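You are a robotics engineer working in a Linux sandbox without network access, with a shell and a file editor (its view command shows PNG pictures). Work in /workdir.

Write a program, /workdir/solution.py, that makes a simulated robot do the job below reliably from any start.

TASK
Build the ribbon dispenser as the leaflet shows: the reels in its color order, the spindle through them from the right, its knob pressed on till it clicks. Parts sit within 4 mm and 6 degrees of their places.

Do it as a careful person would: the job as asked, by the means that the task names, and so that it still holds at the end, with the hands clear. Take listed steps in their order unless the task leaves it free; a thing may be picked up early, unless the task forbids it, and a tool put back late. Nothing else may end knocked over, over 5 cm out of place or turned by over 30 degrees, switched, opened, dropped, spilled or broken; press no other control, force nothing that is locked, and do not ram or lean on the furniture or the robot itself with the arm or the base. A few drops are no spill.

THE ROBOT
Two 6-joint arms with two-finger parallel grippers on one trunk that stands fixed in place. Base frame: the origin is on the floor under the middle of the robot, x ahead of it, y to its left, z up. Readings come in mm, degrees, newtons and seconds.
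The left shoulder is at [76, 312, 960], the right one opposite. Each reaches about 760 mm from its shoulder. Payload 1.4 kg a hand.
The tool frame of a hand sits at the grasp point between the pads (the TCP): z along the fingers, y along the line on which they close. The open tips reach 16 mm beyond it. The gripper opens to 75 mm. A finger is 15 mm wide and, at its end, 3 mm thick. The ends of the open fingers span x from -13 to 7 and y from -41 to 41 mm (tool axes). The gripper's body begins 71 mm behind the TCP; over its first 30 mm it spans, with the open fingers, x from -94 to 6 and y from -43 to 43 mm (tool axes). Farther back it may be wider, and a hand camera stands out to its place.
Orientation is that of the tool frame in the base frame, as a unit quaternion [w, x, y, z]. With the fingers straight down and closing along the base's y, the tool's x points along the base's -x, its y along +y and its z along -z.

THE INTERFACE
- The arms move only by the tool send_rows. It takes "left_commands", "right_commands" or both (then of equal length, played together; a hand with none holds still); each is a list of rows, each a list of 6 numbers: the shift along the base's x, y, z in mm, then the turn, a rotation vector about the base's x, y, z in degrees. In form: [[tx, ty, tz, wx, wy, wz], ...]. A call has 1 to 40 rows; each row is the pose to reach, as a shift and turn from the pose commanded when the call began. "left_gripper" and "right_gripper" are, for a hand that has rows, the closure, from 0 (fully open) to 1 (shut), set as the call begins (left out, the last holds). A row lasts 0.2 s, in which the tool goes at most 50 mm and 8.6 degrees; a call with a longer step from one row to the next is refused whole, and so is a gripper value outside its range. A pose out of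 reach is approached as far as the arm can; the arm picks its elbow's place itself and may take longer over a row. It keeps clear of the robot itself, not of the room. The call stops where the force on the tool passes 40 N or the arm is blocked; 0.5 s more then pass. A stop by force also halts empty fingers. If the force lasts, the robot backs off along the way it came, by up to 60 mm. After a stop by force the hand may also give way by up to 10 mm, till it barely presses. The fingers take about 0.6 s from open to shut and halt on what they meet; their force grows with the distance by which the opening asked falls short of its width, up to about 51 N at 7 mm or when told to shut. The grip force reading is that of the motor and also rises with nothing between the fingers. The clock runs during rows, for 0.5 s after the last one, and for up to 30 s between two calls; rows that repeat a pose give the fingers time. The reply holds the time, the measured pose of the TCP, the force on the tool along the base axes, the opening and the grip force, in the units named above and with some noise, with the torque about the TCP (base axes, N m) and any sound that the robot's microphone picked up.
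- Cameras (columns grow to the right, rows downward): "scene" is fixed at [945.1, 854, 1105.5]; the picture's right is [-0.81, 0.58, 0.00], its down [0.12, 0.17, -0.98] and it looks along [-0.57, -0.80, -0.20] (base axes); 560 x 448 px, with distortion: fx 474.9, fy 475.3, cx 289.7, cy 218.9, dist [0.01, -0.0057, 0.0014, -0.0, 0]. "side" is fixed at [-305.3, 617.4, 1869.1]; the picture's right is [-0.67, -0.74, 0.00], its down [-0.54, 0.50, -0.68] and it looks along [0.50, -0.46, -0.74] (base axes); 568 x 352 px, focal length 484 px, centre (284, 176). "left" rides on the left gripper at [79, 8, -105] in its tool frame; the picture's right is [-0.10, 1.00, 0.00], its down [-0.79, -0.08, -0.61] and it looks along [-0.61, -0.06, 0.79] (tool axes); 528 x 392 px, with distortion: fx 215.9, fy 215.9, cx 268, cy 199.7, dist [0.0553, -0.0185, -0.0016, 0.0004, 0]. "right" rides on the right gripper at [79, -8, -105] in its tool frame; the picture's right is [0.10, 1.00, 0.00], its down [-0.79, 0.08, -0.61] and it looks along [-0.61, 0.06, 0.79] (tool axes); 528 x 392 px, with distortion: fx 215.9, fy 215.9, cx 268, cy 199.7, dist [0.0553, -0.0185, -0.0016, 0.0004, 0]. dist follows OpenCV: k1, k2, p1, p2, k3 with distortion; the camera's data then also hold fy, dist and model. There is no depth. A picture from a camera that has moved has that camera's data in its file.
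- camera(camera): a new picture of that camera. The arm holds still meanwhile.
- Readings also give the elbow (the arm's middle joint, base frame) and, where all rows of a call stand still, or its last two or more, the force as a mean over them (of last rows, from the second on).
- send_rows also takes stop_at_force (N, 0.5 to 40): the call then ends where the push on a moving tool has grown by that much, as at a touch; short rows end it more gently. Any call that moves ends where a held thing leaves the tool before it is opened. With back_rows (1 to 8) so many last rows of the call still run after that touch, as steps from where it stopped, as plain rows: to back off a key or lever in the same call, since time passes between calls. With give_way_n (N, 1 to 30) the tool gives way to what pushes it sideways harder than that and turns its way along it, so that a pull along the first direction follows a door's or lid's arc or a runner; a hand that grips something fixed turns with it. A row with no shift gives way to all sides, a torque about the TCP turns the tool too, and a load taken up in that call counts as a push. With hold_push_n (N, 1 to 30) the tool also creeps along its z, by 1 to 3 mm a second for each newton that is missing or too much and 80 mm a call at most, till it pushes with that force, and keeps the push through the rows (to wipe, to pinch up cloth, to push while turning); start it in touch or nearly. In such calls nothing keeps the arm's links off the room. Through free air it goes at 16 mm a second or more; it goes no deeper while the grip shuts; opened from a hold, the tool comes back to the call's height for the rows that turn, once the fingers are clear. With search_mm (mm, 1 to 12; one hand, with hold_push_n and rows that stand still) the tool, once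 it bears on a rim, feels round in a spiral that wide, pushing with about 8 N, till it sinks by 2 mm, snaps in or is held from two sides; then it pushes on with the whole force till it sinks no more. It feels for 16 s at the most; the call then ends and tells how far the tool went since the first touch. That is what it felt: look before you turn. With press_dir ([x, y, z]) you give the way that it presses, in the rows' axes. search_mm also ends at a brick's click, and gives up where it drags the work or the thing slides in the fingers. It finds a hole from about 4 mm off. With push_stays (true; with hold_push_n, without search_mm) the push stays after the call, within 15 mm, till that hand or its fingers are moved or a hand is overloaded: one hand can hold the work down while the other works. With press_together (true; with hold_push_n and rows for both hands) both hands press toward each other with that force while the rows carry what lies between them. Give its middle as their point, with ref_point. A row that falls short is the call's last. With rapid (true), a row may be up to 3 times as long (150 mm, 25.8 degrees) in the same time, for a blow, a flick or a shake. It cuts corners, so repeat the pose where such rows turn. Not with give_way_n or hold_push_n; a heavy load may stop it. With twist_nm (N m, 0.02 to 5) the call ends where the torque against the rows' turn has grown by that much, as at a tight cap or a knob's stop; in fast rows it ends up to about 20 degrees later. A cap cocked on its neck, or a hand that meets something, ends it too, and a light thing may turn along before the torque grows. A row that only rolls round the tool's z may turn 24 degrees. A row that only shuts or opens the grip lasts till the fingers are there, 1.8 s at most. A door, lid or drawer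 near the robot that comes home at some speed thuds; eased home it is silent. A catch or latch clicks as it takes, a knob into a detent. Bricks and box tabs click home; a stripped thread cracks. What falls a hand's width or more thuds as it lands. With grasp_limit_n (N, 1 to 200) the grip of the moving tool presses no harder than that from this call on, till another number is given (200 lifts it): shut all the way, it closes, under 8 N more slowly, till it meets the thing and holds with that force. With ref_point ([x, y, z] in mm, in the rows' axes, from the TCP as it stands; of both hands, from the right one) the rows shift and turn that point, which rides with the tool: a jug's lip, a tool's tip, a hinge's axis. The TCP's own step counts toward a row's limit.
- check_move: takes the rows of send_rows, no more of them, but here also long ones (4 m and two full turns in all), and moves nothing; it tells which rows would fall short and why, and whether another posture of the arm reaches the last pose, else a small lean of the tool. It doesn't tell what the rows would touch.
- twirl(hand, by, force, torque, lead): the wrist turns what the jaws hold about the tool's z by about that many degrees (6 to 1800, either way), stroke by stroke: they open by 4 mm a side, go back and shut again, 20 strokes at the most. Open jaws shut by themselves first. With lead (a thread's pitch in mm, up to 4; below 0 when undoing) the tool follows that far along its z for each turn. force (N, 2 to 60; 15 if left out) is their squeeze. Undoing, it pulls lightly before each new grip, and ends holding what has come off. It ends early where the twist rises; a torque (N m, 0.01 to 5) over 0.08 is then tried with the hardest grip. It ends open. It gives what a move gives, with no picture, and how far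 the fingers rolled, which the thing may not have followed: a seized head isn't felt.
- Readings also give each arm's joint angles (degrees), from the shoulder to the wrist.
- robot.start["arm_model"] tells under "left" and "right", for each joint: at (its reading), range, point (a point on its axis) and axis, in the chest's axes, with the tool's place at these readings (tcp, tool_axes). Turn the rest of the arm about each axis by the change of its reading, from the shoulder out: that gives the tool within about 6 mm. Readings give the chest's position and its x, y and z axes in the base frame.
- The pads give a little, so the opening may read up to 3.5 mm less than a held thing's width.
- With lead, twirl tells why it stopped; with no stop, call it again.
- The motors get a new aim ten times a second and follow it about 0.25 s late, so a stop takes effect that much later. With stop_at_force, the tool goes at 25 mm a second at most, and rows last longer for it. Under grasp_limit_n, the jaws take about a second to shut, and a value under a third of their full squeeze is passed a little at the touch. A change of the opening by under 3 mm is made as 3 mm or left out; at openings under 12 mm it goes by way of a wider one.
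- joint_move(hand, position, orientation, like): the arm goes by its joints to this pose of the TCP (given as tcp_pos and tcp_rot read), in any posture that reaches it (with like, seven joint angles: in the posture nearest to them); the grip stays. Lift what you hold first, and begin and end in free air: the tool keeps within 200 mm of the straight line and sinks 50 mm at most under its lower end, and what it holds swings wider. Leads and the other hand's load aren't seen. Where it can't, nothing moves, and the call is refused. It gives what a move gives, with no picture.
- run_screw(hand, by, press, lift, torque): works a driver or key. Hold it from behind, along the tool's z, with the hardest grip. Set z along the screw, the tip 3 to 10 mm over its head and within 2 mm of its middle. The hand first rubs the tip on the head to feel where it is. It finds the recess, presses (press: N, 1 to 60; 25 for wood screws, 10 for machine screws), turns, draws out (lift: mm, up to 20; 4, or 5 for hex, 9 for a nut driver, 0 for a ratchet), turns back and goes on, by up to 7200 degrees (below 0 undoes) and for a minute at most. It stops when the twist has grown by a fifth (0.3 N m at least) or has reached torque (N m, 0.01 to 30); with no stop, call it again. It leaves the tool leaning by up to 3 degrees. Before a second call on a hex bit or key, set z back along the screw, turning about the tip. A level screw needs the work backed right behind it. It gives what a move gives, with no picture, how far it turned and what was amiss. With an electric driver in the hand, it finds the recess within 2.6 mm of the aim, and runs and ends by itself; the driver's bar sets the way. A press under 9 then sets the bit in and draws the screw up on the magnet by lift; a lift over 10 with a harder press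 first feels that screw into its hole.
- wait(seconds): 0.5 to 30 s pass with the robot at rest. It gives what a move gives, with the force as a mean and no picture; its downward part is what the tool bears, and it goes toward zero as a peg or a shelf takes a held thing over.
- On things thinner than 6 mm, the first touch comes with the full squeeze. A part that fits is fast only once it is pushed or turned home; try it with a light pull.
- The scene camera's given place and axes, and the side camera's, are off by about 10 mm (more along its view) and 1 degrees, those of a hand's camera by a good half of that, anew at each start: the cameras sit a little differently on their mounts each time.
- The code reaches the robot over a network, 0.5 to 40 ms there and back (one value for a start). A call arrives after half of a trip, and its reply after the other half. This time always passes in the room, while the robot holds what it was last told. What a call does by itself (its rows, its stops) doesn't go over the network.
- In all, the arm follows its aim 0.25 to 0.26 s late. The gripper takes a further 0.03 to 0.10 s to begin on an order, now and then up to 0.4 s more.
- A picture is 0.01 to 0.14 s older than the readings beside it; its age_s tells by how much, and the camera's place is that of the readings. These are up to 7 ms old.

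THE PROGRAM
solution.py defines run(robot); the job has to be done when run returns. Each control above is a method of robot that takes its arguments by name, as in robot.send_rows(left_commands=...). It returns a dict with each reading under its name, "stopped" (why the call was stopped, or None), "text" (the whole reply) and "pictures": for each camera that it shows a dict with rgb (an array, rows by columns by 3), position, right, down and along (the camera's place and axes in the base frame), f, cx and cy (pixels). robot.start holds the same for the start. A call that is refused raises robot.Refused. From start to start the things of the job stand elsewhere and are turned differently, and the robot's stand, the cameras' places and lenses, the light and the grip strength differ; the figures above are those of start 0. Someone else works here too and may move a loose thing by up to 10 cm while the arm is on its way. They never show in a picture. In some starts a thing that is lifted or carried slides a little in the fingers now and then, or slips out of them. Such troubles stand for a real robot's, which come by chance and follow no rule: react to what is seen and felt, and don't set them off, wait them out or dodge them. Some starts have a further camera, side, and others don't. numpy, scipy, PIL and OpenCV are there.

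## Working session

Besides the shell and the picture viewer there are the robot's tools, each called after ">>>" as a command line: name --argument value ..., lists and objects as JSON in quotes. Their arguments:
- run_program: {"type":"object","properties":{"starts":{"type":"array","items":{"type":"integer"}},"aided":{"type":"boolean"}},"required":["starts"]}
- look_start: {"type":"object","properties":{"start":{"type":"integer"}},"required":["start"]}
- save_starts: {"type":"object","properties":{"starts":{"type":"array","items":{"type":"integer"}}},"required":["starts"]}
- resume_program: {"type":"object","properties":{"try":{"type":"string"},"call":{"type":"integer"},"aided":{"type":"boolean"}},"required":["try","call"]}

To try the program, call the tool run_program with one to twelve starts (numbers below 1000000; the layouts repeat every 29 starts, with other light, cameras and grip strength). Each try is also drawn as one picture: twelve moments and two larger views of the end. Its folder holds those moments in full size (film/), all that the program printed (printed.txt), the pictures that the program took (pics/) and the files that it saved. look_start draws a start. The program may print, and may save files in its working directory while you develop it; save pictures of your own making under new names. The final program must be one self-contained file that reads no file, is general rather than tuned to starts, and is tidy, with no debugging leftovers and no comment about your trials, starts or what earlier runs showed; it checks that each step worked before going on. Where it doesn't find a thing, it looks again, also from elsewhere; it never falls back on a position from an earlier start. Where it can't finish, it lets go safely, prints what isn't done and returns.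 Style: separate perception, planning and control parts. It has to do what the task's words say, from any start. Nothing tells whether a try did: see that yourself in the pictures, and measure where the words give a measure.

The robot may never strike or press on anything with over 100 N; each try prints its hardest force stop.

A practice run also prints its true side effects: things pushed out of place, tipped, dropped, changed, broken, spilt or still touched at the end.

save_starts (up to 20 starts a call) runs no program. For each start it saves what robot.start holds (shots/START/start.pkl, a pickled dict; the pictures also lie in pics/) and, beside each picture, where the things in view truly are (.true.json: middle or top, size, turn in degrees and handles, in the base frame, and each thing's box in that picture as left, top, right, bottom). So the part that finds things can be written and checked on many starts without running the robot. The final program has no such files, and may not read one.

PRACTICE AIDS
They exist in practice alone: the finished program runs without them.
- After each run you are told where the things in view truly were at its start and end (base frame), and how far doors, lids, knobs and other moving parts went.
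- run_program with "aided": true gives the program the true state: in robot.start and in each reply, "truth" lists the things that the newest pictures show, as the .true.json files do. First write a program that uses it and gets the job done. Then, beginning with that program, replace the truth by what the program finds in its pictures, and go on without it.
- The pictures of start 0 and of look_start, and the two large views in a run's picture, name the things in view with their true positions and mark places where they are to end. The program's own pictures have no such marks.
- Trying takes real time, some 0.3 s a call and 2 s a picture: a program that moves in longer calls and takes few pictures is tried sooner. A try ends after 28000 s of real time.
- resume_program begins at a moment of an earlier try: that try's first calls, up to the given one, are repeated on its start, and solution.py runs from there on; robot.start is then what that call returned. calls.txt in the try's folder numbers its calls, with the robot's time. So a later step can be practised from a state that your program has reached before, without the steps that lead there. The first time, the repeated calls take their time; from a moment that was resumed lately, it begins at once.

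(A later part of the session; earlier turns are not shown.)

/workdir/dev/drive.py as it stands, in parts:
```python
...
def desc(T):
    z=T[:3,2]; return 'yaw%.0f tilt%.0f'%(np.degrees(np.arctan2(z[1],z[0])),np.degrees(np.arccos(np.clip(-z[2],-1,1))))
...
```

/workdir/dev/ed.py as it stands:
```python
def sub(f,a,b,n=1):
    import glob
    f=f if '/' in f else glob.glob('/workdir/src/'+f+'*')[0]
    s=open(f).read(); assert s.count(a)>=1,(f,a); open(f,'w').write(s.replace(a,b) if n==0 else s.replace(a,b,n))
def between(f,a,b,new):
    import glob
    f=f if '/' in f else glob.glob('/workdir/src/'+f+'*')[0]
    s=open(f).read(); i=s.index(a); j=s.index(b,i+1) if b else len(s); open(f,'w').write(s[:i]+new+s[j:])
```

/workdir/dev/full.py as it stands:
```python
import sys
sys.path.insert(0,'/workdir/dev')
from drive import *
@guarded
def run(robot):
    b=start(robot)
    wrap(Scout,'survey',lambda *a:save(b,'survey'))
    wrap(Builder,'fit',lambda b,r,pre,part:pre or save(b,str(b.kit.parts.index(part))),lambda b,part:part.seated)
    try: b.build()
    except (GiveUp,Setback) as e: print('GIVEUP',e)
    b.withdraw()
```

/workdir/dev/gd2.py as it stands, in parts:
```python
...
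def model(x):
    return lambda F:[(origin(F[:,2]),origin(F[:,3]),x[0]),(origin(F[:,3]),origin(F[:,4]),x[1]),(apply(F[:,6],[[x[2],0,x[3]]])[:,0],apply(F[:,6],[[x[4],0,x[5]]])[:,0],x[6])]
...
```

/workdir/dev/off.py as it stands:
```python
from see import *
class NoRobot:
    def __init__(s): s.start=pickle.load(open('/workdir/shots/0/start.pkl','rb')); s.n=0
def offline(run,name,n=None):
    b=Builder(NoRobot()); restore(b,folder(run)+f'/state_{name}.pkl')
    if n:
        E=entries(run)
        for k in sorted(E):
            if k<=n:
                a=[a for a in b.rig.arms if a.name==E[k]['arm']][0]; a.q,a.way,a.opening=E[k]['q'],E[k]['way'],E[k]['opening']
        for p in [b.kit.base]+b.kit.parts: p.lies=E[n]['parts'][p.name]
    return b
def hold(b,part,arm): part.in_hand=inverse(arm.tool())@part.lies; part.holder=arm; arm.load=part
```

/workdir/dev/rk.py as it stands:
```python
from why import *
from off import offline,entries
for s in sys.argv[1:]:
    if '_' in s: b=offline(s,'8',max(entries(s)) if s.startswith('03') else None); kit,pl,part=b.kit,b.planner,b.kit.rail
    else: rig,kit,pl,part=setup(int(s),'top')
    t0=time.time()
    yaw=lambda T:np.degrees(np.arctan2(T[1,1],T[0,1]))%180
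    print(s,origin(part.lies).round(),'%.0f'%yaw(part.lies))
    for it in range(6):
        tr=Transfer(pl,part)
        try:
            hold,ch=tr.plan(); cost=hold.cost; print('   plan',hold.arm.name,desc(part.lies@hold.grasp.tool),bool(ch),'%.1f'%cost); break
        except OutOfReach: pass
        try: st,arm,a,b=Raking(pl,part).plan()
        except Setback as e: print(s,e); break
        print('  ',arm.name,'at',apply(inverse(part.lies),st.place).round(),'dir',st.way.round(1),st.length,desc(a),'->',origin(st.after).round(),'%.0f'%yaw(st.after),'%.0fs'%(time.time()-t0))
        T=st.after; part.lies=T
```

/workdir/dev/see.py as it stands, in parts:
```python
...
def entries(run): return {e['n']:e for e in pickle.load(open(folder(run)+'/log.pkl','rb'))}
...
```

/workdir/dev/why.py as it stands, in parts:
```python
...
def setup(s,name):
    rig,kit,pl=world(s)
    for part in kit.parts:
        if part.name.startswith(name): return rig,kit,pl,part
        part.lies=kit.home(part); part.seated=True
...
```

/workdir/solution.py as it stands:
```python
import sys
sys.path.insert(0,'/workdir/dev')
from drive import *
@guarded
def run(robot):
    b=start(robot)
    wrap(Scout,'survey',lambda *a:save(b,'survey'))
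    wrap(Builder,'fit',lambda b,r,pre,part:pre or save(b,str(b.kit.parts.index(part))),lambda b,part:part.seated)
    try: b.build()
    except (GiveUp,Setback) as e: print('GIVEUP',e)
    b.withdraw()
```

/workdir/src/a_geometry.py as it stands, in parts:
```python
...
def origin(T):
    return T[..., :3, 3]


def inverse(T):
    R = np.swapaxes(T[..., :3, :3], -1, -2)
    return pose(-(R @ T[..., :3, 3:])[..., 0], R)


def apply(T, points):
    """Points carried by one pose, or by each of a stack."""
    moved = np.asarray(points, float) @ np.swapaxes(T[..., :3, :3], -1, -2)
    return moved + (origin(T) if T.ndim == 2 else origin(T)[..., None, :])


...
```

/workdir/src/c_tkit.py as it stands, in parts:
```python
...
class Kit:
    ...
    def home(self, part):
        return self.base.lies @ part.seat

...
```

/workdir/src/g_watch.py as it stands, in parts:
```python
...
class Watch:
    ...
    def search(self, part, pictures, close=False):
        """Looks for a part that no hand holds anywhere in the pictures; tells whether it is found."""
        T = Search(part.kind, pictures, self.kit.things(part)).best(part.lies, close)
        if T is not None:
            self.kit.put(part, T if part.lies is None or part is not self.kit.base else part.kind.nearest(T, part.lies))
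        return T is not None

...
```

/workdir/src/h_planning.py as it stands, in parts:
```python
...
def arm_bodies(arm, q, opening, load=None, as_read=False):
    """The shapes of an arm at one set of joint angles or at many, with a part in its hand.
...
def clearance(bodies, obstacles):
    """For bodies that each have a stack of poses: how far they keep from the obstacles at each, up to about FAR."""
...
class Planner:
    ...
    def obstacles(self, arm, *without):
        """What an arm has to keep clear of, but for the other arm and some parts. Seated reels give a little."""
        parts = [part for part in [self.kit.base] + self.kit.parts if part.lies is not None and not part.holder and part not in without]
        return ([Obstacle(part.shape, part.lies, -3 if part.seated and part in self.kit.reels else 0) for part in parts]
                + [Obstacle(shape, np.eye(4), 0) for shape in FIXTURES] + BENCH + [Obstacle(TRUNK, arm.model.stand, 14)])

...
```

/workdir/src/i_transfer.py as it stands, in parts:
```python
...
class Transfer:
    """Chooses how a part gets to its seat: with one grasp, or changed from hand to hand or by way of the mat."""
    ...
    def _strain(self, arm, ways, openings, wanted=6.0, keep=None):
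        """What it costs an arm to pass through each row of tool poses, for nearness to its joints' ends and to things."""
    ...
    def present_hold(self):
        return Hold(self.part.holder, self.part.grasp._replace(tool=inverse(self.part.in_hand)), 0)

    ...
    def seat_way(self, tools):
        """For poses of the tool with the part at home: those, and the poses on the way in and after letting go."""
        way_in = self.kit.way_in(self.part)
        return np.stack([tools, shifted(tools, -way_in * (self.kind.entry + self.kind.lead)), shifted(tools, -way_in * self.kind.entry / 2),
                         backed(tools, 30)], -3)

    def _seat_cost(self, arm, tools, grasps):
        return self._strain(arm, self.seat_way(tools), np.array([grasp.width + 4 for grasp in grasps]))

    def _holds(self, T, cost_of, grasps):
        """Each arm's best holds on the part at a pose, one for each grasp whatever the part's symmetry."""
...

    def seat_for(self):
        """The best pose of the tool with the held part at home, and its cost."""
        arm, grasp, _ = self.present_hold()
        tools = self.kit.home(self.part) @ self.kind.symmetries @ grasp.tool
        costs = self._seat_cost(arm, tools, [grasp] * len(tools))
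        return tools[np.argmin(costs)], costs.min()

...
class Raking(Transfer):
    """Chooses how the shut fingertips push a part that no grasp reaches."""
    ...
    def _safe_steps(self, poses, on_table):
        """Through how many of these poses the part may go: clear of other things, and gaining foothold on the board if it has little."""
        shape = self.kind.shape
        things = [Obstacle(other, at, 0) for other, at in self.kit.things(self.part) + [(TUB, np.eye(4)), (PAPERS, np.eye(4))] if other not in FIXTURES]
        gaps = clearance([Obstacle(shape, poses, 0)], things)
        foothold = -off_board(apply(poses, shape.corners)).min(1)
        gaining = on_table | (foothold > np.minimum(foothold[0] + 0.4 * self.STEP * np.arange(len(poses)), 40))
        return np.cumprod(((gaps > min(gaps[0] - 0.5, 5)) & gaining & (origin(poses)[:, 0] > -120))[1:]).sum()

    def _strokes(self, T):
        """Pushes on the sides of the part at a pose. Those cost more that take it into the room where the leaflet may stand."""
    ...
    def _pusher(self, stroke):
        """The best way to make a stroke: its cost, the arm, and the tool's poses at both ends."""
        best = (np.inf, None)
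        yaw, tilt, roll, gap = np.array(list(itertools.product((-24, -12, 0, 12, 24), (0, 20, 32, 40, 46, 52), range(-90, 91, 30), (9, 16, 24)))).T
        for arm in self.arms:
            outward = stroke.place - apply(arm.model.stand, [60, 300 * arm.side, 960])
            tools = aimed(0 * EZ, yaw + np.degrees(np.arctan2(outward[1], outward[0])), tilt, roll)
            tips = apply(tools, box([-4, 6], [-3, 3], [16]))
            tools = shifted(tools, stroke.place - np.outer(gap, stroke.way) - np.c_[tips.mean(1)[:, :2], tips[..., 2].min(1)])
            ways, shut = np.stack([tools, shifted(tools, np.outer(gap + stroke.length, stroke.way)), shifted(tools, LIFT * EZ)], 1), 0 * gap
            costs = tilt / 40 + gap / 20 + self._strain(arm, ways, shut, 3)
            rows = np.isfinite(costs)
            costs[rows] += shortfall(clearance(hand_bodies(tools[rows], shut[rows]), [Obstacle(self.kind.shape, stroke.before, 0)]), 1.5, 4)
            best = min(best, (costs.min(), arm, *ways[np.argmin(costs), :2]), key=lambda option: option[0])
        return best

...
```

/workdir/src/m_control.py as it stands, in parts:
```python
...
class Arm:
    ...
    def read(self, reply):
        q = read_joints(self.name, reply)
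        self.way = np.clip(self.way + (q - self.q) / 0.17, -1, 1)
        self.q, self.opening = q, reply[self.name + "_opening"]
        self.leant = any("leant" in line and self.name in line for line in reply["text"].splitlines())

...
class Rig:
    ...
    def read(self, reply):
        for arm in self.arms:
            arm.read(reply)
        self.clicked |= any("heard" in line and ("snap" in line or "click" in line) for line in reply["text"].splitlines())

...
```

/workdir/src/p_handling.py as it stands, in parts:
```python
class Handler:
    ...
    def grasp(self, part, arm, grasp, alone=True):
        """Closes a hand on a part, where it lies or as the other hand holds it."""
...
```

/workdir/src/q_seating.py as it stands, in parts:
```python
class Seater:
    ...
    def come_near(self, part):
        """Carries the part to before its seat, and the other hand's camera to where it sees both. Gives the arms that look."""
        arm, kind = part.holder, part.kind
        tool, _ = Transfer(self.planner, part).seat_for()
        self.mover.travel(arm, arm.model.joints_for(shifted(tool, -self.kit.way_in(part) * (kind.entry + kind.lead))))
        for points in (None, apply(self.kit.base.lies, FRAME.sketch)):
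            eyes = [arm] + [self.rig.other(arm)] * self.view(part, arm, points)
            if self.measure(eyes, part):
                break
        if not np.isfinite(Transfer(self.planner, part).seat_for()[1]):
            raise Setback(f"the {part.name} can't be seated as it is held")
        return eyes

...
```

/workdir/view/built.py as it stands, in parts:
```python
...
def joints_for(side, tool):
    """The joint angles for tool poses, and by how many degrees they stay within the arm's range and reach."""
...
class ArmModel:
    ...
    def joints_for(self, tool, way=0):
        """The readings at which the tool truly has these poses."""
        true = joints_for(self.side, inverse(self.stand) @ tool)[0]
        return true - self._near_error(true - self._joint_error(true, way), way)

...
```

```bash
cd /workdir; cat > dev/t2.py <<'E'
from why import *
from off import offline,entries
yaw=lambda T:np.degrees(np.arctan2(T[1,1],T[0,1]))%180
for s in sys.argv[1:]:
    if '_' in s: b=offline(s,'8',max(entries(s))); kit,pl,part=b.kit,b.planner,b.kit.rail
    else: rig,kit,pl,part=setup(int(s),'top')
    r=Raking(pl,part); S=r._strokes(part.lies); print('==',s,len(S)); seen={}
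    for st in S: seen.setdefault(tuple(st.place[:2].round()),[]).append(st)
    for key,L in seen.items():
      if abs(apply(inverse(part.lies),L[0].place)[1])>45:
        st=L[0]; e=r._pusher(st)[0]; tk=min([h.cost for h in r._holds(st.after,r._take_cost,r.kind.grasps)]+[99])
        print('  at',st.place.round(),'dir',st.way[:2].round(1),st.length,'->',origin(st.after)[:2].round(),'%.0f'%yaw(st.after),'cost %.1f effort %.1f take %.1f'%(st.cost,e,tk))
E
python3 dev/t2.py 0 8
```

```text
== 0 6
  at [ 193. -272.    4.] dir [-1.   0.1] 30.0 -> [ 157. -335.] 96 cost 4.4 effort inf take 99.0
  at [ 159. -436.    5.] dir [0.1 1. ] 40.0 -> [ 176. -297.] 83 cost 3.9 effort 1.3 take 99.0
== 8 5
  at [ 162. -104.    4.] dir [-1.  -0.1] 30.0 -> [ 134. -153.] 110 cost 2.3 effort inf take 99.0
  at [160. -85.   4.] dir [-1.  -0.1] 30.0 -> [ 139. -153.] 111 cost 2.0 effort inf take 99.0
  at [159. -76.   4.] dir [-1.  -0.1] 30.0 -> [ 141. -153.] 111 cost 2.8 effort inf take 99.0
```

```bash
cd /workdir; grep -h -A1 RAKE runs/036_start8/full.txt runs/035_start8/full.txt | cut -c1-150; sed -i 's/foothold = -off_board(apply(poses, shape.corners)).min(1)/foothold = -off_board(apply(poses, shape.cloud)).min(1)/; s/np.arange(len(poses)), 40))/np.arange(len(poses)), 30))/' src/i_transfer.py; sed -i 's/>45:/>-1:/' dev/t2.py; python3 dev/t2.py 8 038_start9;  python3 dev/rk.py 0 8 18
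```

```text
[554] RAKE right from [151.9 -151.8 6.0] at [162.7 -251.2 3.5] [-0.1 1.0 -0.0] 40.0 to [147.0 -112.1 6.0] turn -1
   [570] top rail moved [2.1 -2.3 0.0 0.0 -0.0 -177.5]
[570] RAKE right from [149.1 -114.4 6.0] at [172.1 -167.9 3.5] [-1.0 -0.1 0.0] 70.0 to [111.5 -119.9 6.0] turn -32
   [588] top rail moved [15.2 4.2 0.0 0.0 -0.0 18.0]
[588] RAKE right from [126.7 -115.6 6.0] at [133.4 -201.3 3.5] [-1.0 0.1 -0.0] 70.0 to [102.1 -113.2 6.0] turn -31
   [604] top rail moved [1.1 2.6 0.0 0.0 0.0 -166.0]
--
[522] RAKE right from [151.9 -151.8 6.0] at [168.0 -159.6 3.5] [-1.0 -0.1 -0.0] 20.0 to [130.6 -152.9 6.0] turn 6
   [538] top rail moved [7.3 -0.4 -0.0 0.0 -0.0 -7.1]
[538] RAKE right from [137.9 -153.2 6.0] at [150.9 -252.4 3.5] [-0.1 1.0 -0.0] 70.0 to [130.2 -84.0 6.0] turn 4
   [554] top rail moved [-1.7 2.9 0.0 0.0 0.0 -3.7]
== 8 26
  at [ 164. -250.    4.] dir [-0.1  1. ] 90.0 -> [142. -62.] 92 cost 3.5 effort 3.0 take 99.0
  at [ 165. -127.    4.] dir [-1.  -0.1] 30.0 -> [ 127. -154.] 106 cost 2.8 effort inf take 99.0
  at [ 171. -177.    4.] dir [-1.  -0.1] 20.0 -> [ 129. -152.] 103 cost 2.9 effort 3.4 take 99.0
  at [ 162. -104.    4.] dir [-1.  -0.1] 30.0 -> [ 134. -153.] 110 cost 2.6 effort inf take 99.0
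  at [ 168. -150.    4.] dir [-1.  -0.1] 20.0 -> [ 133. -152.] 104 cost 2.7 effort inf take 99.0
  at [160. -85.   4.] dir [-1.  -0.1] 30.0 -> [ 139. -153.] 111 cost 2.6 effort inf take 99.0
  at [159. -76.   4.] dir [-1.  -0.1] 30.0 -> [ 141. -153.] 111 cost 2.9 effort inf take 99.0
  at [ 146. -219.    4.] dir [1.  0.1] 90.0 -> [ 195. -146.] 138 cost 14.6 effort inf take 99.0
  at [ 144. -200.    4.] dir [1.  0.1] 90.0 -> [ 209. -144.] 137 cost 14.5 effort inf take 99.0
  at [ 148. -231.    4.] dir [1.  0.1] 90.0 -> [ 188. -147.] 137 cost 14.0 effort inf take 99.0
  at [139. -52.   4.] dir [ 0.1 -1. ] 90.0 -> [ 164. -239.] 105 cost 3.8 effort inf take 99.0
== 038_start9 69
  at [ 280. -259.   -6.] dir [-0.3 -1. ] 90.0 -> [ 222. -439.] 67 cost 3.3 effort inf take 99.0
  at [ 256. -283.   -6.] dir [ 1.  -0.3] 90.0 -> [ 288. -366.] 32 cost 4.8 effort inf take 99.0
  at [ 228. -371.   -6.] dir [ 1.  -0.3] 70.0 -> [ 307. -372.] 94 cost 4.5 effort inf take 99.0
  at [ 243. -323.   -6.] dir [ 1.  -0.3] 90.0 -> [ 319. -376.] 40 cost 4.0 effort inf take 99.0
  at [ 248. -307.   -6.] dir [ 1.  -0.3] 90.0 -> [ 305. -371.] 34 cost 4.1 effort inf take 99.0
  at [ 221. -393.   -6.] dir [ 1.  -0.3] 90.0 -> [ 304. -371.] 112 cost 4.4 effort inf take 99.0
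  at [ 256. -280.   -6.] dir [ 1.  -0.3] 90.0 -> [ 286. -366.] 32 cost 4.6 effort inf take 99.0
  at [ 235. -348.   -6.] dir [ 1.  -0.3] 70.0 -> [ 316. -375.] 71 cost 4.9 effort inf take 99.0
  at [ 216. -411.   -6.] dir [ 1.  -0.3] 90.0 -> [ 291. -367.] 114 cost 4.6 effort inf take 99.0
  at [ 213. -420.   -6.] dir [ 1.  -0.3] 90.0 -> [ 286. -365.] 113 cost 4.5 effort inf take 99.0
  at [ 238. -439.   -6.] dir [-1.   0.3] 40.0 -> [ 236. -350.] 55 cost 3.0 effort inf take 99.0
  at [ 261. -368.   -6.] dir [-1.   0.3] 70.0 -> [ 180. -330.] 95 cost 4.4 effort inf take 99.0
  at [ 260. -370.   -6.] dir [-1.   0.3] 70.0 -> [ 179. -329.] 96 cost 4.2 effort inf take 99.0
  at [ 252. -394.   -6.] dir [-1.   0.3] 60.0 -> [ 178. -327.] 96 cost 4.4 effort inf take 99.0
  at [ 283. -294.   -6.] dir [-1.   0.3] 80.0 -> [ 214. -343.] 109 cost 4.3 effort inf take 99.0
  at [ 247. -412.   -6.] dir [-1.   0.3] 30.0 -> [ 233. -349.] 59 cost 2.1 effort inf take 99.0
  at [ 267. -347.   -6.] dir [-1.   0.3] 80.0 -> [ 179. -331.] 99 cost 4.2 effort inf take 99.0
  at [ 278. -313.   -6.] dir [-1.   0.3] 70.0 -> [ 208. -341.] 104 cost 3.9 effort inf take 99.0
  at [ 287. -283.   -6.] dir [-1.   0.3] 90.0 -> [ 215. -343.] 113 cost 3.4 effort inf take 99.0
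  at [ 221. -450.   -6.] dir [0.3 1. ] 90.0 -> [ 276. -269.] 80 cost 8.5 effort inf take 99.0
0 [ 171. -337.    4.] 82
   right at [-14.  56.   1.] dir [-1.   0.1  0. ] 80.0 y1 t32 -> [ 154. -359.    6.] 6 1s
   plan right y6 t40 False 4.1
8 [ 153. -151.    6.] 97
   right at [  -1. -100.   -2.] dir [-0.1  1.  -0. ] 50.0 y-16 t40 -> [ 147. -101.    6.] 95 2s
   right at [ 15. -70.  -3.] dir [-1.  -0.1 -0. ] 90.0 y27 t52 -> [ 107. -105.    6.] 54 2s
   plan right y54 t40 True 3.1
18 [ 158. -263.    6.] 89
   right at [-15. -79.  -2.] dir [-1.  0. -0.] 70.0 y26 t40 -> [ 166. -236.    6.] 151 1s
   plan right y-29 t40 False 2.6
```

```bash
cd /workdir; sed -i 's/(0, 20, 32, 40, 46, 52), range/(0, 20, 32, 40, 46, 52, 58), range/' src/i_transfer.py; for s in 20 6 17 19; do echo == $s; grep -B6 -A7 -E "can't be seated|no clear way" runs/038_start$s/full.txt | grep -v "aimed\|line ->\|saved" | cut -c1-135; done
```

```text
== 20
   [131] grasped, opening 55.1
   [151] grasped, opening 21.8
[152] PLAN red reel: left w22 yaw-76 tilt41 air to right w22 at [-100.0 3.5 130.8] cost 0.0  0.7s
   [167] grasped, opening 21.8
[168] PLAN red reel: right w22 yaw111 tilt73 direct cost 0.0  0.1s
   [178] measured tips [-2.2 -1.6 58.4] turn [-0.3 -0.0 0.4] base [-0.0 -0.6 0.0]
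red reel: the red reel can't be seated as it is held
[182] PLAN red reel: right w22 yaw0 tilt59 air to left w22 at [-100.0 -61.5 158.2] cost 0.0  0.7s
   [198] grasped, opening 21.8
[199] PLAN red reel: left w22 yaw-34 tilt57 direct cost 0.0  0.1s
   [207] measured tips [0.6 -2.0 62.6] turn [0.3 0.0 -0.4] base [-0.1 -0.1 0.1]
   [212] measured tips [0.6 -0.5 23.8] turn [0.7 -0.0 -0.7] base [0.0 0.2 0.0]
== 6
[132] PLAN red reel: right w56 yaw17 tilt0 air to left w22 at [-96.0 145.1 151.8] cost 0.7  1.6s
   [141] grasped, opening 54.5
   [159] grasped, opening 21.8
[160] PLAN red reel: left w22 yaw-8 tilt54 direct cost 0.0  0.1s
   [170] measured tips [-2.1 0.1 61.5] turn [0.3 -0.0 -0.3] base [-0.5 -0.1 -0.3]
red reel: the red reel can't be seated as it is held
[173] PLAN red reel: left w22 yaw0 tilt59 air to right w22 at [-18.9 157.1 133.3] cost 0.0  0.7s
   [187] grasped, opening 21.8
[188] PLAN red reel: right w22 yaw60 tilt34 direct cost 0.0  0.1s
   [196] measured tips [-0.8 -0.2 61.3] turn [0.1 -0.0 0.0] base [-0.1 0.0 0.0]
   [201] measured tips [0.4 -0.1 21.9] turn [0.6 0.0 -0.7] base [0.6 0.1 0.2]
== 17
[157] PLAN red reel: right w56 yaw32 tilt0 air to left w22 at [-97.8 16.9 148.6] cost 0.7  1.3s
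   [166] grasped, opening 55.0
   [174] red reel held moved [-0.6 2.4 -1.0 -0.1 -0.0 -0.0]
   [184] grasped, opening 21.8
[185] PLAN red reel: left w22 yaw-49 tilt24 direct cost 0.0  0.1s
   [194] measured tips [0.1 1.1 62.3] turn [0.3 -0.0 -0.4] base [-0.4 0.3 -0.1]
red reel: the red reel can't be seated as it is held
[196] PLAN red reel: left w22 yaw-0 tilt60 air to right w22 at [-100.0 227.3 110.5] cost 0.0  0.8s
   [210] grasped, opening 21.8
[211] PLAN red reel: right w22 yaw68 tilt56 direct cost 0.0  0.1s
   [218] measured tips [0.1 1.0 63.8] turn [0.1 -0.0 0.8] base [-0.1 -0.1 0.0]
   [222] measured tips [-1.9 -0.7 21.1] turn [0.1 -0.0 -0.3] base [-0.0 -0.1 -0.1]
--
[330] SEATED blue reel tips [-0.0 -0.2 -0.3] turn [-0.1 0.0 -0.0] base [0.0 0.0 0.1]
[330] PLAN pink reel: left w56 yaw-59 tilt0 air to right w22 at [-83.3 79.0 107.8] cost 0.7  1.6s
   [339] grasped, opening 55.2
pink reel: no clear way is found for the right arm
[349] PLAN pink reel: left w56 yaw-115 tilt43 air to right w22 at [-100.0 146.6 141.7] cost 0.0  0.8s
   [363] grasped, opening 21.6
[364] PLAN pink reel: right w22 yaw67 tilt39 direct cost 0.0  0.1s
   [371] measured tips [-1.0 0.3 62.8] turn [-0.1 -0.0 0.3] base [-0.0 0.1 -0.1]
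   [375] measured tips [0.9 -0.7 21.9] turn [-0.3 -0.0 -0.5] base [0.1 -0.2 0.0]
== 19
   [138] yellow reel moved [0.1 -0.2 -0.0 0.0 0.0 46.1]
[138] PLAN right post: left w12 yaw-0 tilt60 direct cost 2.4  0.2s
   [145] grasped, opening 11.1
   [155] right post held moved [0.8 0.4 -5.8 0.4 -2.7 -0.1]
   [155] measured tips [1.9 3.4 50.7 1.9 3.3 51.9] turn [0.7 -2.5 -0.2] base [0.3 0.5 -0.3]
right post: the right post can't be seated as it is held
[158] PLAN right post: left w12 yaw-0 tilt60 mat to right w12 at [-60.0 -160.0 48.0] cost 0.0  0.5s
[166] PLAN right post: right w12 yaw-80 tilt30 direct cost 0.0  0.1s
   [176] grasped, opening 11.6
   [185] right post held moved [3.3 0.0 -0.5 -0.1 -0.2 -0.2]
   [185] measured tips [1.3 1.0 58.7 1.3 0.8 58.6] turn [-0.2 0.2 -0.3] base [-0.7 -0.2 0.3]
   [202] measured tips [1.5 -0.5 20.1 1.5 -1.1 19.9] turn [-0.3 0.3 -1.4] base [0.1 -0.3 0.1]
```

```bash
cd /workdir; cat > dev/t.py <<'E'
from off import *
for run,n,armn in(('038_start20',178,'right'),('038_start6',170,'left'),('038_start17',194,'left')):
    b=offline(run,'1',n); part=b.kit.reels[0]; arm=[a for a in b.rig.arms if a.name==armn][0]; hold(b,part,arm); part.grasp=part.kind.grasps[-1]
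    tr=Transfer(b.planner,part); _,g,_=tr.present_hold(); tools=b.kit.home(part)@part.kind.symmetries@g.tool; ways=tr.seat_way(tools)
    room=arm.model.room(ways).min(1); print(run,'in hand',f1(origin(part.in_hand)))
    for k in np.flatnonzero(room>-2):
        res=[]
        for st in range(4):
            bodies=arm_bodies(arm,arm.model.joints_for(ways[k:k+1,st]),np.array([26.])); c=[clearance([x],tr.obstacles[arm])[0] for x in bodies]; res.append('%d:%.1f'%(np.argmin(c),min(c)))
        print('  ',desc(tools[k]),'room %.1f'%room[k],res,'cam z %.0f'%origin(tools[k]@arm.model.mount)[2])
E
python3 dev/t.py
```

```text
038_start20 in hand [-1.7 -1.4 31.4]
   yaw-0 tilt90 room 11.4 ['3:-8.9', '3:-4.7', '3:-8.3', '3:-8.3'] cam z -29
   yaw-0 tilt75 room 34.3 ['3:-5.4', '0:19.9', '3:-5.2', '3:-16.1'] cam z 7
   yaw-0 tilt60 room 26.8 ['0:-0.1', '0:21.8', '0:0.8', '0:14.1'] cam z 47
   yaw-0 tilt45 room 14.1 ['0:-0.1', '0:22.6', '0:0.0', '0:9.5'] cam z 88
038_start6 in hand [-0.2 -0.8 31.0]
   yaw0 tilt90 room 7.6 ['3:-8.6', '3:-6.1', '3:-9.7', '3:-8.4'] cam z -18
   yaw0 tilt75 room 32.0 ['3:-6.8', '0:19.7', '3:-8.8', '3:-14.3'] cam z 20
   yaw0 tilt60 room 30.8 ['0:0.4', '0:21.2', '0:1.2', '0:12.9'] cam z 60
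   yaw0 tilt45 room 20.6 ['0:0.5', '0:22.6', '0:0.6', '0:8.3'] cam z 99
   yaw0 tilt30 room 0.7 ['0:-0.8', '0:24.9', '0:0.5', '0:6.3'] cam z 135
038_start17 in hand [1.0 0.3 33.0]
   yaw-0 tilt90 room 6.3 ['3:-7.2', '3:-7.6', '3:-10.2', '3:-6.8'] cam z -23
   yaw0 tilt75 room 37.0 ['3:-7.1', '0:22.3', '3:-7.6', '3:-12.8'] cam z 15
   yaw0 tilt60 room 30.6 ['0:1.5', '0:23.5', '0:2.3', '0:14.7'] cam z 55
   yaw0 tilt45 room 19.0 ['0:1.5', '0:25.1', '0:1.6', '0:10.0'] cam z 95
```

```bash
cd /workdir; cat > dev/t.py <<'E'
from ed import *
sub('i_','''    def _seat_cost(self, arm, tools, grasps):
        return self._strain(arm, self.seat_way(tools), np.array([grasp.width + 4 for grasp in grasps]))''','''    def _seat_cost(self, arm, tools, grasps, spare=4):
        return self._strain(arm, self.seat_way(tools), np.array([grasp.width + spare for grasp in grasps]))''')
sub('i_','''    def seat_for(self):
        """The best pose of the tool with the held part at home, and its cost."""''','''    def seat_for(self, spare=4):
        """The best pose of the tool with the held part at home, and its cost with so much room to spare for the fingers."""''')
sub('i_','''[grasp] * len(tools))
        return tools''','''[grasp] * len(tools), spare)
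        return tools''')
sub('q_','''seat_for()[1]):
            raise''','''seat_for(spare=-1)[1]):
            raise''')
E
python3 dev/t.py; cp dev/full.py solution.py
```

```text
(no output)
```

>>> run_program --starts '[29,38,47,37,35,55,42,53]' --aided true

```text
start 29: the program ran to its end; ended at 2621 s after 1540 calls; force stops 0; side effects: none; picture: runs/039_start29/film.png
truly, at the start (base frame, mm): dispenser base middle [555.0, -37.0, 771.0], turned -91.0 degrees; end post middle [607.0, 163.0, 799.0], turned -91.0 degrees; end post middle [607.0, 243.0, 799.0], turned -91.0 degrees; ribbon reel middle [538.0, -253.0, 760.0], turned -142.0 degrees; ribbon reel middle [434.0, 304.0, 760.0], turned -18.0 degrees; ribbon reel middle [497.0, -377.0, 760.0], turned -14.0 degrees; ribbon reel middle [393.0, 164.0, 760.0], turned 178.0 degrees; ribbon reel middle [519.0, 195.0, 760.0], turned 43.0 degrees; reel spindle middle [409.0, -41.0, 765.0], turned 179.0 degrees; top rail middle [680.0, -376.0, 753.0], turned 81.0 degrees; spindle knob middle [360.0, -240.0, 759.0], turned -75.0 degrees
truly, at the end (base frame, mm): dispenser base middle [555.0, -36.0, 771.0], turned -90.0 degrees; end post middle [555.0, -118.0, 805.0], turned -90.0 degrees; end post middle [555.0, 46.0, 805.0], turned -90.0 degrees; ribbon reel middle [556.0, 20.0, 802.0], turned 180.0 degrees; ribbon reel middle [555.0, -8.0, 802.0], turned 0.0 degrees; ribbon reel middle [555.0, -36.0, 802.0], turned 0.0 degrees; ribbon reel middle [555.0, -64.0, 802.0], turned 180.0 degrees; ribbon reel middle [555.0, -92.0, 802.0], turned 0.0 degrees; reel spindle middle [555.0, -40.0, 802.0], turned 180.0 degrees; top rail middle [440.0, -297.0, 755.0], turned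 -51.0 degrees; spindle knob middle [556.0, 63.0, 802.0], turned 0.0 degrees
top rail: the top rail does not find its way in
top rail: the top rail does not find its way in
top rail: the top rail does not find its way in
top rail: the top rail does not find its way in
top rail: the top rail does not find its way in
top rail: the top rail does not find its way in
GIVEUP too many setbacks with the top rail
calls 1540 pictures 345 real 1881
seated: ['rig', 'lef', 'red', 'yel', 'blu', 'pin', 'gre', 'spi', 'kno']

start 38: the program ran to its end; ended at 1163 s after 596 calls; force stops 0; side effects: none; picture: runs/039_start38/film.png
truly, at the start (base frame, mm): dispenser base middle [555.0, -140.0, 771.0], turned -90.0 degrees; end post middle [605.0, 60.0, 799.0], turned -90.0 degrees; end post middle [605.0, 140.0, 799.0], turned -90.0 degrees; ribbon reel middle [546.0, -335.0, 760.0], turned 2.0 degrees; ribbon reel middle [472.0, 229.0, 760.0], turned -142.0 degrees; ribbon reel middle [563.0, -462.0, 760.0], turned -5.0 degrees; ribbon reel middle [378.0, 45.0, 760.0], turned -135.0 degrees; ribbon reel middle [510.0, 110.0, 760.0], turned -122.0 degrees; reel spindle middle [409.0, -146.0, 765.0], turned -180.0 degrees; top rail middle [691.0, -482.0, 753.0], turned -107.0 degrees; spindle knob middle [406.0, -425.0, 759.0], turned 161.0 degrees
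truly, at the end (base frame, mm): dispenser base middle [555.0, -140.0, 771.0], turned -90.0 degrees; end post middle [555.0, -222.0, 805.0], turned -90.0 degrees; end post middle [555.0, -58.0, 805.0], turned -90.0 degrees; ribbon reel middle [555.0, -83.0, 802.0], turned -180.0 degrees; ribbon reel middle [555.0, -112.0, 802.0], turned 2.0 degrees; ribbon reel middle [555.0, -139.0, 802.0], turned 0.0 degrees; ribbon reel middle [555.0, -167.0, 802.0], turned -180.0 degrees; ribbon reel middle [555.0, -196.0, 802.0], turned 0.0 degrees; reel spindle middle [555.0, -144.0, 802.0], turned -180.0 degrees; top rail middle [555.0, -140.0, 849.0], turned -90.0 degrees; spindle knob middle [555.0, -41.0, 802.0], turned -180.0 degrees; ribbon dispenser board middle [515.0, -140.0, 752.0], turned -90.0 degrees
calls 596 pictures 143 real 952
seated: ['rig', 'lef', 'red', 'yel', 'blu', 'pin', 'gre', 'spi', 'kno', 'top']

start 47: the program ran to its end; ended at 1099 s after 551 calls; force stops 0; side effects: none; picture: runs/039_start47/film.png
truly, at the start (base frame, mm): dispenser base middle [555.0, -90.0, 771.0], turned -90.0 degrees; end post middle [605.0, 110.0, 799.0], turned -90.0 degrees; end post middle [605.0, 190.0, 799.0], turned -90.0 degrees; ribbon reel middle [478.0, -277.0, 760.0], turned -169.0 degrees; ribbon reel middle [455.0, 306.0, 760.0], turned 95.0 degrees; ribbon reel middle [455.0, -472.0, 760.0], turned 4.0 degrees; ribbon reel middle [367.0, 145.0, 760.0], turned 8.0 degrees; ribbon reel middle [508.0, 176.0, 760.0], turned 100.0 degrees; reel spindle middle [409.0, -95.0, 765.0], turned -180.0 degrees; top rail middle [673.0, -353.0, 755.0], turned 89.0 degrees; spindle knob middle [359.0, -302.0, 759.0], turned -31.0 degrees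; ribbon dispenser board middle [515.0, -90.0, 752.0], turned -90.0 degrees
truly, at the end (base frame, mm): dispenser base middle [543.0, -110.0, 771.0], turned -89.0 degrees; end post middle [544.0, -192.0, 805.0], turned -89.0 degrees; end post middle [542.0, -28.0, 805.0], turned -88.0 degrees; ribbon reel middle [408.0, 233.0, 777.0], turned 162.0 degrees; ribbon reel middle [439.0, 285.0, 760.0], turned 95.0 degrees; ribbon reel middle [450.0, -493.0, 760.0], turned 5.0 degrees; ribbon reel middle [353.0, 123.0, 760.0], turned 9.0 degrees; ribbon reel middle [493.0, 155.0, 760.0], turned 101.0 degrees; reel spindle middle [398.0, -117.0, 765.0], turned -179.0 degrees; top rail middle [667.0, -370.0, 755.0], turned 90.0 degrees; spindle knob middle [350.0, -325.0, 759.0], turned -30.0 degrees; ribbon dispenser board middle [503.0, -111.0, 752.0], turned -89.0 degrees
red reel: the red reel is not seen where it should be
red reel: the red reel is not seen where it should be
red reel: the red reel is not seen where it should be
red reel: the red reel is not seen where it should be
red reel: the red reel is not seen where it should be
red reel: the red reel is not seen where it should be
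GIVEUP too many setbacks with the red reel
calls 551 pictures 130 real 906
seated: ['rig', 'lef']

start 37: the program ran to its end; ended at 1346 s after 684 calls; force stops 0; side effects: none; picture: runs/039_start37/film.png
truly, at the start (base frame, mm): dispenser base middle [610.0, -91.0, 771.0], turned -90.0 degrees; end post middle [659.0, 110.0, 799.0], turned -90.0 degrees; end post middle [658.0, 190.0, 799.0], turned -90.0 degrees; ribbon reel middle [534.0, -290.0, 760.0], turned -133.0 degrees; ribbon reel middle [475.0, 255.0, 760.0], turned 52.0 degrees; ribbon reel middle [500.0, -480.0, 760.0], turned 177.0 degrees; ribbon reel middle [439.0, 111.0, 760.0], turned -124.0 degrees; ribbon reel middle [563.0, 159.0, 760.0], turned -122.0 degrees; reel spindle middle [464.0, -97.0, 765.0], turned -180.0 degrees; top rail middle [723.0, -242.0, 755.0], turned -83.0 degrees; spindle knob middle [455.0, -343.0, 759.0], turned -135.0 degrees
truly, at the end (base frame, mm): dispenser base middle [610.0, -91.0, 771.0], turned -90.0 degrees; end post middle [610.0, -173.0, 805.0], turned -90.0 degrees; end post middle [609.0, -9.0, 805.0], turned -90.0 degrees; ribbon reel middle [610.0, -34.0, 802.0], turned -180.0 degrees; ribbon reel middle [610.0, -62.0, 802.0], turned -180.0 degrees; ribbon reel middle [610.0, -90.0, 802.0], turned -180.0 degrees; ribbon reel middle [610.0, -118.0, 802.0], turned -180.0 degrees; ribbon reel middle [610.0, -147.0, 802.0], turned -180.0 degrees; reel spindle middle [610.0, -95.0, 802.0], turned -180.0 degrees; top rail middle [610.0, -91.0, 849.0], turned -90.0 degrees; spindle knob middle [609.0, 8.0, 802.0], turned -180.0 degrees
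top rail: the top rail comes no nearer its seat
calls 684 pictures 163 real 1083
seated: ['rig', 'lef', 'red', 'yel', 'blu', 'pin', 'gre', 'spi', 'kno', 'top']

start 35: the program ran to its end; ended at 1085 s after 568 calls; force stops 0; side effects: none; picture: runs/039_start35/film.png
truly, at the start (base frame, mm): dispenser base middle [501.0, -133.0, 771.0], turned -90.0 degrees; end post middle [551.0, 67.0, 799.0], turned -90.0 degrees; end post middle [551.0, 147.0, 799.0], turned -90.0 degrees; ribbon reel middle [529.0, -317.0, 760.0], turned 47.0 degrees; ribbon reel middle [412.0, 205.0, 760.0], turned -108.0 degrees; ribbon reel middle [504.0, -511.0, 760.0], turned 65.0 degrees; ribbon reel middle [367.0, 31.0, 760.0], turned 28.0 degrees; ribbon reel middle [456.0, 117.0, 760.0], turned -122.0 degrees; reel spindle middle [355.0, -138.0, 765.0], turned 180.0 degrees; top rail middle [639.0, -478.0, 752.0], turned 105.0 degrees; spindle knob middle [376.0, -406.0, 759.0], turned -155.0 degrees
truly, at the end (base frame, mm): dispenser base middle [501.0, -133.0, 771.0], turned -90.0 degrees; end post middle [501.0, -215.0, 805.0], turned -90.0 degrees; end post middle [501.0, -51.0, 805.0], turned -90.0 degrees; ribbon reel middle [501.0, -76.0, 803.0], turned 0.0 degrees; ribbon reel middle [501.0, -104.0, 802.0], turned 0.0 degrees; ribbon reel middle [501.0, -132.0, 802.0], turned -1.0 degrees; ribbon reel middle [501.0, -160.0, 802.0], turned 0.0 degrees; ribbon reel middle [501.0, -188.0, 802.0], turned 180.0 degrees; reel spindle middle [501.0, -137.0, 802.0], turned 180.0 degrees; top rail middle [500.0, -133.0, 849.0], turned -90.0 degrees; spindle knob middle [501.0, -34.0, 802.0], turned 180.0 degrees; ribbon dispenser board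 middle [461.0, -133.0, 752.0], turned -90.0 degrees
calls 568 pictures 142 real 921
seated: ['rig', 'lef', 'red', 'yel', 'blu', 'pin', 'gre', 'spi', 'kno', 'top']

start 55: the program ran to its end; ended at 1025 s after 552 calls; force stops 0; side effects: none; picture: runs/039_start55/film.png
truly, at the start (base frame, mm): dispenser base middle [555.0, 10.0, 771.0], turned -90.0 degrees; end post middle [605.0, 210.0, 799.0], turned -90.0 degrees; end post middle [605.0, 290.0, 799.0], turned -90.0 degrees; ribbon reel middle [549.0, -172.0, 760.0], turned 103.0 degrees; ribbon reel middle [419.0, 331.0, 760.0], turned -126.0 degrees; ribbon reel middle [551.0, -303.0, 760.0], turned -98.0 degrees; ribbon reel middle [367.0, 222.0, 760.0], turned -179.0 degrees; ribbon reel middle [510.0, 260.0, 760.0], turned -122.0 degrees; reel spindle middle [409.0, 5.0, 765.0], turned -180.0 degrees; top rail middle [652.0, -258.0, 762.0], turned 98.0 degrees; spindle knob middle [415.0, -230.0, 759.0], turned 90.0 degrees
truly, at the end (base frame, mm): dispenser base middle [555.0, 10.0, 771.0], turned -90.0 degrees; end post middle [555.0, -72.0, 805.0], turned -90.0 degrees; end post middle [555.0, 92.0, 805.0], turned -90.0 degrees; ribbon reel middle [555.0, 67.0, 802.0], turned -180.0 degrees; ribbon reel middle [555.0, 39.0, 802.0], turned -180.0 degrees; ribbon reel middle [555.0, 11.0, 802.0], turned 0.0 degrees; ribbon reel middle [555.0, -17.0, 802.0], turned -180.0 degrees; ribbon reel middle [555.0, -45.0, 802.0], turned 0.0 degrees; reel spindle middle [555.0, 7.0, 802.0], turned -180.0 degrees; top rail middle [555.0, 10.0, 849.0], turned 90.0 degrees; spindle knob middle [555.0, 109.0, 802.0], turned -180.0 degrees
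calls 552 pictures 135 real 915
seated: ['rig', 'lef', 'red', 'yel', 'blu', 'pin', 'gre', 'spi', 'kno', 'top']

start 42: the program ran to its end; ended at 1449 s after 714 calls; force stops 0; side effects: none; picture: runs/039_start42/film.png
truly, at the start (base frame, mm): dispenser base middle [605.0, -40.0, 771.0], turned -90.0 degrees; end post middle [655.0, 160.0, 799.0], turned -90.0 degrees; end post middle [655.0, 240.0, 799.0], turned -90.0 degrees; ribbon reel middle [565.0, -260.0, 760.0], turned 90.0 degrees; ribbon reel middle [501.0, 351.0, 760.0], turned 30.0 degrees; ribbon reel middle [523.0, -400.0, 760.0], turned 162.0 degrees; ribbon reel middle [475.0, 160.0, 760.0], turned -159.0 degrees; ribbon reel middle [578.0, 196.0, 760.0], turned 72.0 degrees; reel spindle middle [459.0, -46.0, 765.0], turned -180.0 degrees; top rail middle [640.0, -302.0, 760.0], turned 82.0 degrees; spindle knob middle [496.0, -276.0, 759.0], turned 60.0 degrees; ribbon dispenser board middle [565.0, -40.0, 752.0], turned -90.0 degrees
truly, at the end (base frame, mm): dispenser base middle [548.0, 32.0, 771.0], turned -98.0 degrees; end post middle [537.0, -51.0, 806.0], turned -97.0 degrees; end post middle [551.0, 82.0, 830.0], turned -100.0 degrees; ribbon reel middle [550.0, 65.0, 820.0], turned -146.0 degrees; ribbon reel middle [553.0, 42.0, 821.0], turned 170.0 degrees; ribbon reel middle [546.0, 20.0, 822.0], turned -165.0 degrees; ribbon reel middle [543.0, 0.0, 808.0], turned -30.0 degrees; ribbon reel middle [540.0, -26.0, 804.0], turned 178.0 degrees; reel spindle middle [543.0, -1.0, 813.0], turned -164.0 degrees; top rail middle [640.0, -302.0, 760.0], turned 82.0 degrees; spindle knob middle [555.0, 99.0, 831.0], turned -166.0 degrees
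   [588] stopped in row 28 (left hand): the held thing left the tool; the commanded pose is now the measured one
knob: a move ended early (stopped in row 28 (left hand): the held thing left the tool; the commanded pose is now the measured one)
knob: the left arm has met something
knob: the left arm has met something
knob: the left arm has met something
knob: the left arm has met something
GIVEUP too many setbacks with the knob
calls 714 pictures 165 real 1236
seated: ['rig', 'lef', 'red', 'yel', 'blu', 'pin', 'gre', 'spi']

start 53: the program ran to its end; ended at 1176 s after 615 calls; force stops 0; side effects: none; picture: runs/039_start53/film.png
truly, at the start (base frame, mm): dispenser base middle [605.0, -140.0, 771.0], turned -90.0 degrees; end post middle [655.0, 60.0, 799.0], turned -90.0 degrees; end post middle [655.0, 140.0, 799.0], turned -90.0 degrees; ribbon reel middle [532.0, -311.0, 760.0], turned -162.0 degrees; ribbon reel middle [474.0, 225.0, 760.0], turned -46.0 degrees; ribbon reel middle [533.0, -512.0, 760.0], turned -130.0 degrees; ribbon reel middle [426.0, 61.0, 760.0], turned -100.0 degrees; ribbon reel middle [560.0, 110.0, 760.0], turned -122.0 degrees; reel spindle middle [459.0, -145.0, 765.0], turned -180.0 degrees; top rail middle [753.0, -483.0, 757.0], turned -12.0 degrees; spindle knob middle [437.0, -404.0, 759.0], turned 62.0 degrees
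truly, at the end (base frame, mm): dispenser base middle [605.0, -140.0, 771.0], turned -90.0 degrees; end post middle [605.0, -221.0, 805.0], turned -90.0 degrees; end post middle [605.0, -57.0, 805.0], turned -90.0 degrees; ribbon reel middle [605.0, -83.0, 802.0], turned 0.0 degrees; ribbon reel middle [605.0, -111.0, 802.0], turned 0.0 degrees; ribbon reel middle [605.0, -139.0, 802.0], turned 0.0 degrees; ribbon reel middle [605.0, -167.0, 802.0], turned -180.0 degrees; ribbon reel middle [605.0, -196.0, 802.0], turned 0.0 degrees; reel spindle middle [605.0, -143.0, 802.0], turned -180.0 degrees; top rail middle [604.0, -139.0, 849.0], turned 90.0 degrees; spindle knob middle [605.0, -40.0, 802.0], turned 0.0 degrees
calls 615 pictures 152 real 977
seated: ['rig', 'lef', 'red', 'yel', 'blu', 'pin', 'gre', 'spi', 'kno', 'top']
```

```bash
cd /workdir; sed -n '/== saved 7/,$p' runs/039_start42/full.txt | cut -c1-175 | head -70
```

```text
== saved 7 call 460 t 850 real 753
   [466] knob moved [0.1 -0.2 -0.8 -1.1 -3.1 0.2]
[466] PLAN knob: right w24 yaw-19 tilt3 mat to left w24 at [-100.0 -120.0 10.0] cost 0.6  2.7s
   [470] knob moved [-0.5 0.4 0.8 1.1 3.1 -0.0]
   [472] knob moved [0.4 -0.3 -0.3 -1.3 -2.6 0.0]
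   [477] grasped, opening 22.4
[487] PLAN knob: left w24 yaw-20 tilt45 direct cost 1.7  0.3s
   [497] grasped, opening 22.6
   [507] measured tips [-2.7 29.4 -3.5] turn [1.6 0.0 1.3] base [0.3 0.0 -0.0]
   [513] measured tips [-2.4 29.5 -3.1] turn [2.3 -0.0 1.7] base [-0.1 0.0 -0.1]
   [521] grasped, opening 22.4
   [524] aimed in 2, J1, hover 4.7 tips [-0.6 11.0 0.2] turn [-0.2 -0.0 -0.1] aside [0.0 0.0 0.0]
   [525] measured tips [1.3 14.9 -0.1] turn [-0.6 -0.0 -0.6] base [0.2 0.0 0.1]
   [525] aimed in 0, J1, hover 3.9 tips [-0.4 11.0 -0.1] turn [-0.6 0.0 -0.6] aside [0.0 0.0 0.0]
   [526] line -> tips [0.3 1.1 -1.9] turn [-0.0 0.0 0.1] F [2.2 -0.5 -0.6]
   [532] heard: snap | stopped in row 4 (right hand): the arm was blocked; the commanded pose is now the measured one
knob: a move ended early (stopped in row 4 (right hand): the arm was blocked; the commanded pose is now the measured one)
   [542] line -> tips [-6.2 9.2 2.2] turn [-1.3 0.0 -2.3] F [-0.4 -4.0 -0.9]
[543] PLAN knob: left w24 yaw-58 tilt60 direct cost 0.0  0.2s
   [550] base NOT SURE
knob: the base is not seen where it should be
   [560] base NOT SURE
   [563] base NOT SURE
   [566] base at [25.5 34.6 -0.0]
[572] PLAN knob: left w24 yaw-66 tilt54 direct cost 0.0  0.2s
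knob: the left arm has met something
   [584] knob held NOT SURE
   [588] stopped in row 28 (left hand): the held thing left the tool; the commanded pose is now the measured one
knob: a move ended early (stopped in row 28 (left hand): the held thing left the tool; the commanded pose is now the measured one)
   [600] base NOT SURE
   [603] base NOT SURE
   [608] base NOT SURE
   [613] base NOT SURE
   [618] base NOT SURE
   [621] base NOT SURE
   [626] base NOT SURE
   [629] base at [-68.7 138.7 -0.0]
   [638] base NOT SURE
   [641] base at [-78.6 178.4 0.0]
   [648] base NOT SURE
   [652] base at [-60.7 105.3 -0.0]
   [665] knob NOT SURE
   [669] knob at [-25.7 110.8 31.9]
knob: the left arm has met something
   [681] base NOT SURE
knob: the left arm has met something
knob: the left arm has met something
   [694] base NOT SURE
   [699] base NOT SURE
   [704] base at [-17.5 71.8 -0.0]
knob: the left arm has met something
GIVEUP too many setbacks with the knob
calls 714 pictures 165 real 1236
```

```bash
cd /workdir; sed -n '527,536p' runs/039_start42/calls.txt | cut -c1-260; cat > dev/t.py <<'E'
import glob,re
for d in sorted(glob.glob('/workdir/runs/03[5-9]*')):
    L=open(d+'/full.txt').read().splitlines()
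    for i,l in enumerate(L):
        if 'heard: snap' in l:
            n=int(re.search(r'\[(\d+)\]',l)[1]); m=[int(re.search(r'\[(\d+)\]',x)[1]) for x in L[:i] if 'line ->' in x][-1]
            print(d[-7:].replace('start','').replace('_',''),n-m,end='; ')
E
python3 dev/t.py; grep -h "blocked" runs/03*/full.txt | cut -c1-120 | head
```

```text
527 978.8 s send_rows
528 980.2 s send_rows
529 981.5 s send_rows
530 982.8 s send_rows
531 984.1 s send_rows
532 985.9 s send_rows
533 986.7 s joint_move
534 987.4 s joint_move
535 988.3 s send_rows
536 989.6 s send_rows
1 6; 13 6; 2 6; 23 6; 24 6; 3 6; 4 6; 8 6; 10 6; 11 6; 12 6; 14 6; 16 6; 24 6; 26 6; 5 6; 7 6; 8 6; 10 6; 14 6; 19 6; 20 6; 21 6; 24 6; 25 6; 27 6; 28 6; 0 6; 10 6; 16 7; 17 6; 18 6; 19 6; 20 6; 22 6; 6 6; 9 6; 29 6; 35 6; 37 5; 38 6; 42 6; 53 6; 55 6;    [619] stops so far: 1 | stopped in row 4 (right hand): the arm was blocked; the commanded pose is now the measured on
knob: a move ended early (stopped in row 4 (right hand): the arm was blocked; the commanded pose is now the measured one
   [655] stops so far: 2 | stopped in row 4 (right hand): the arm was blocked; the commanded pose is now the measured on
knob: a move ended early (stopped in row 4 (right hand): the arm was blocked; the commanded pose is now the measured one
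   [532] heard: snap | stopped in row 4 (right hand): the arm was blocked; the commanded pose is now the measured one
knob: a move ended early (stopped in row 4 (right hand): the arm was blocked; the commanded pose is now the measured one
```

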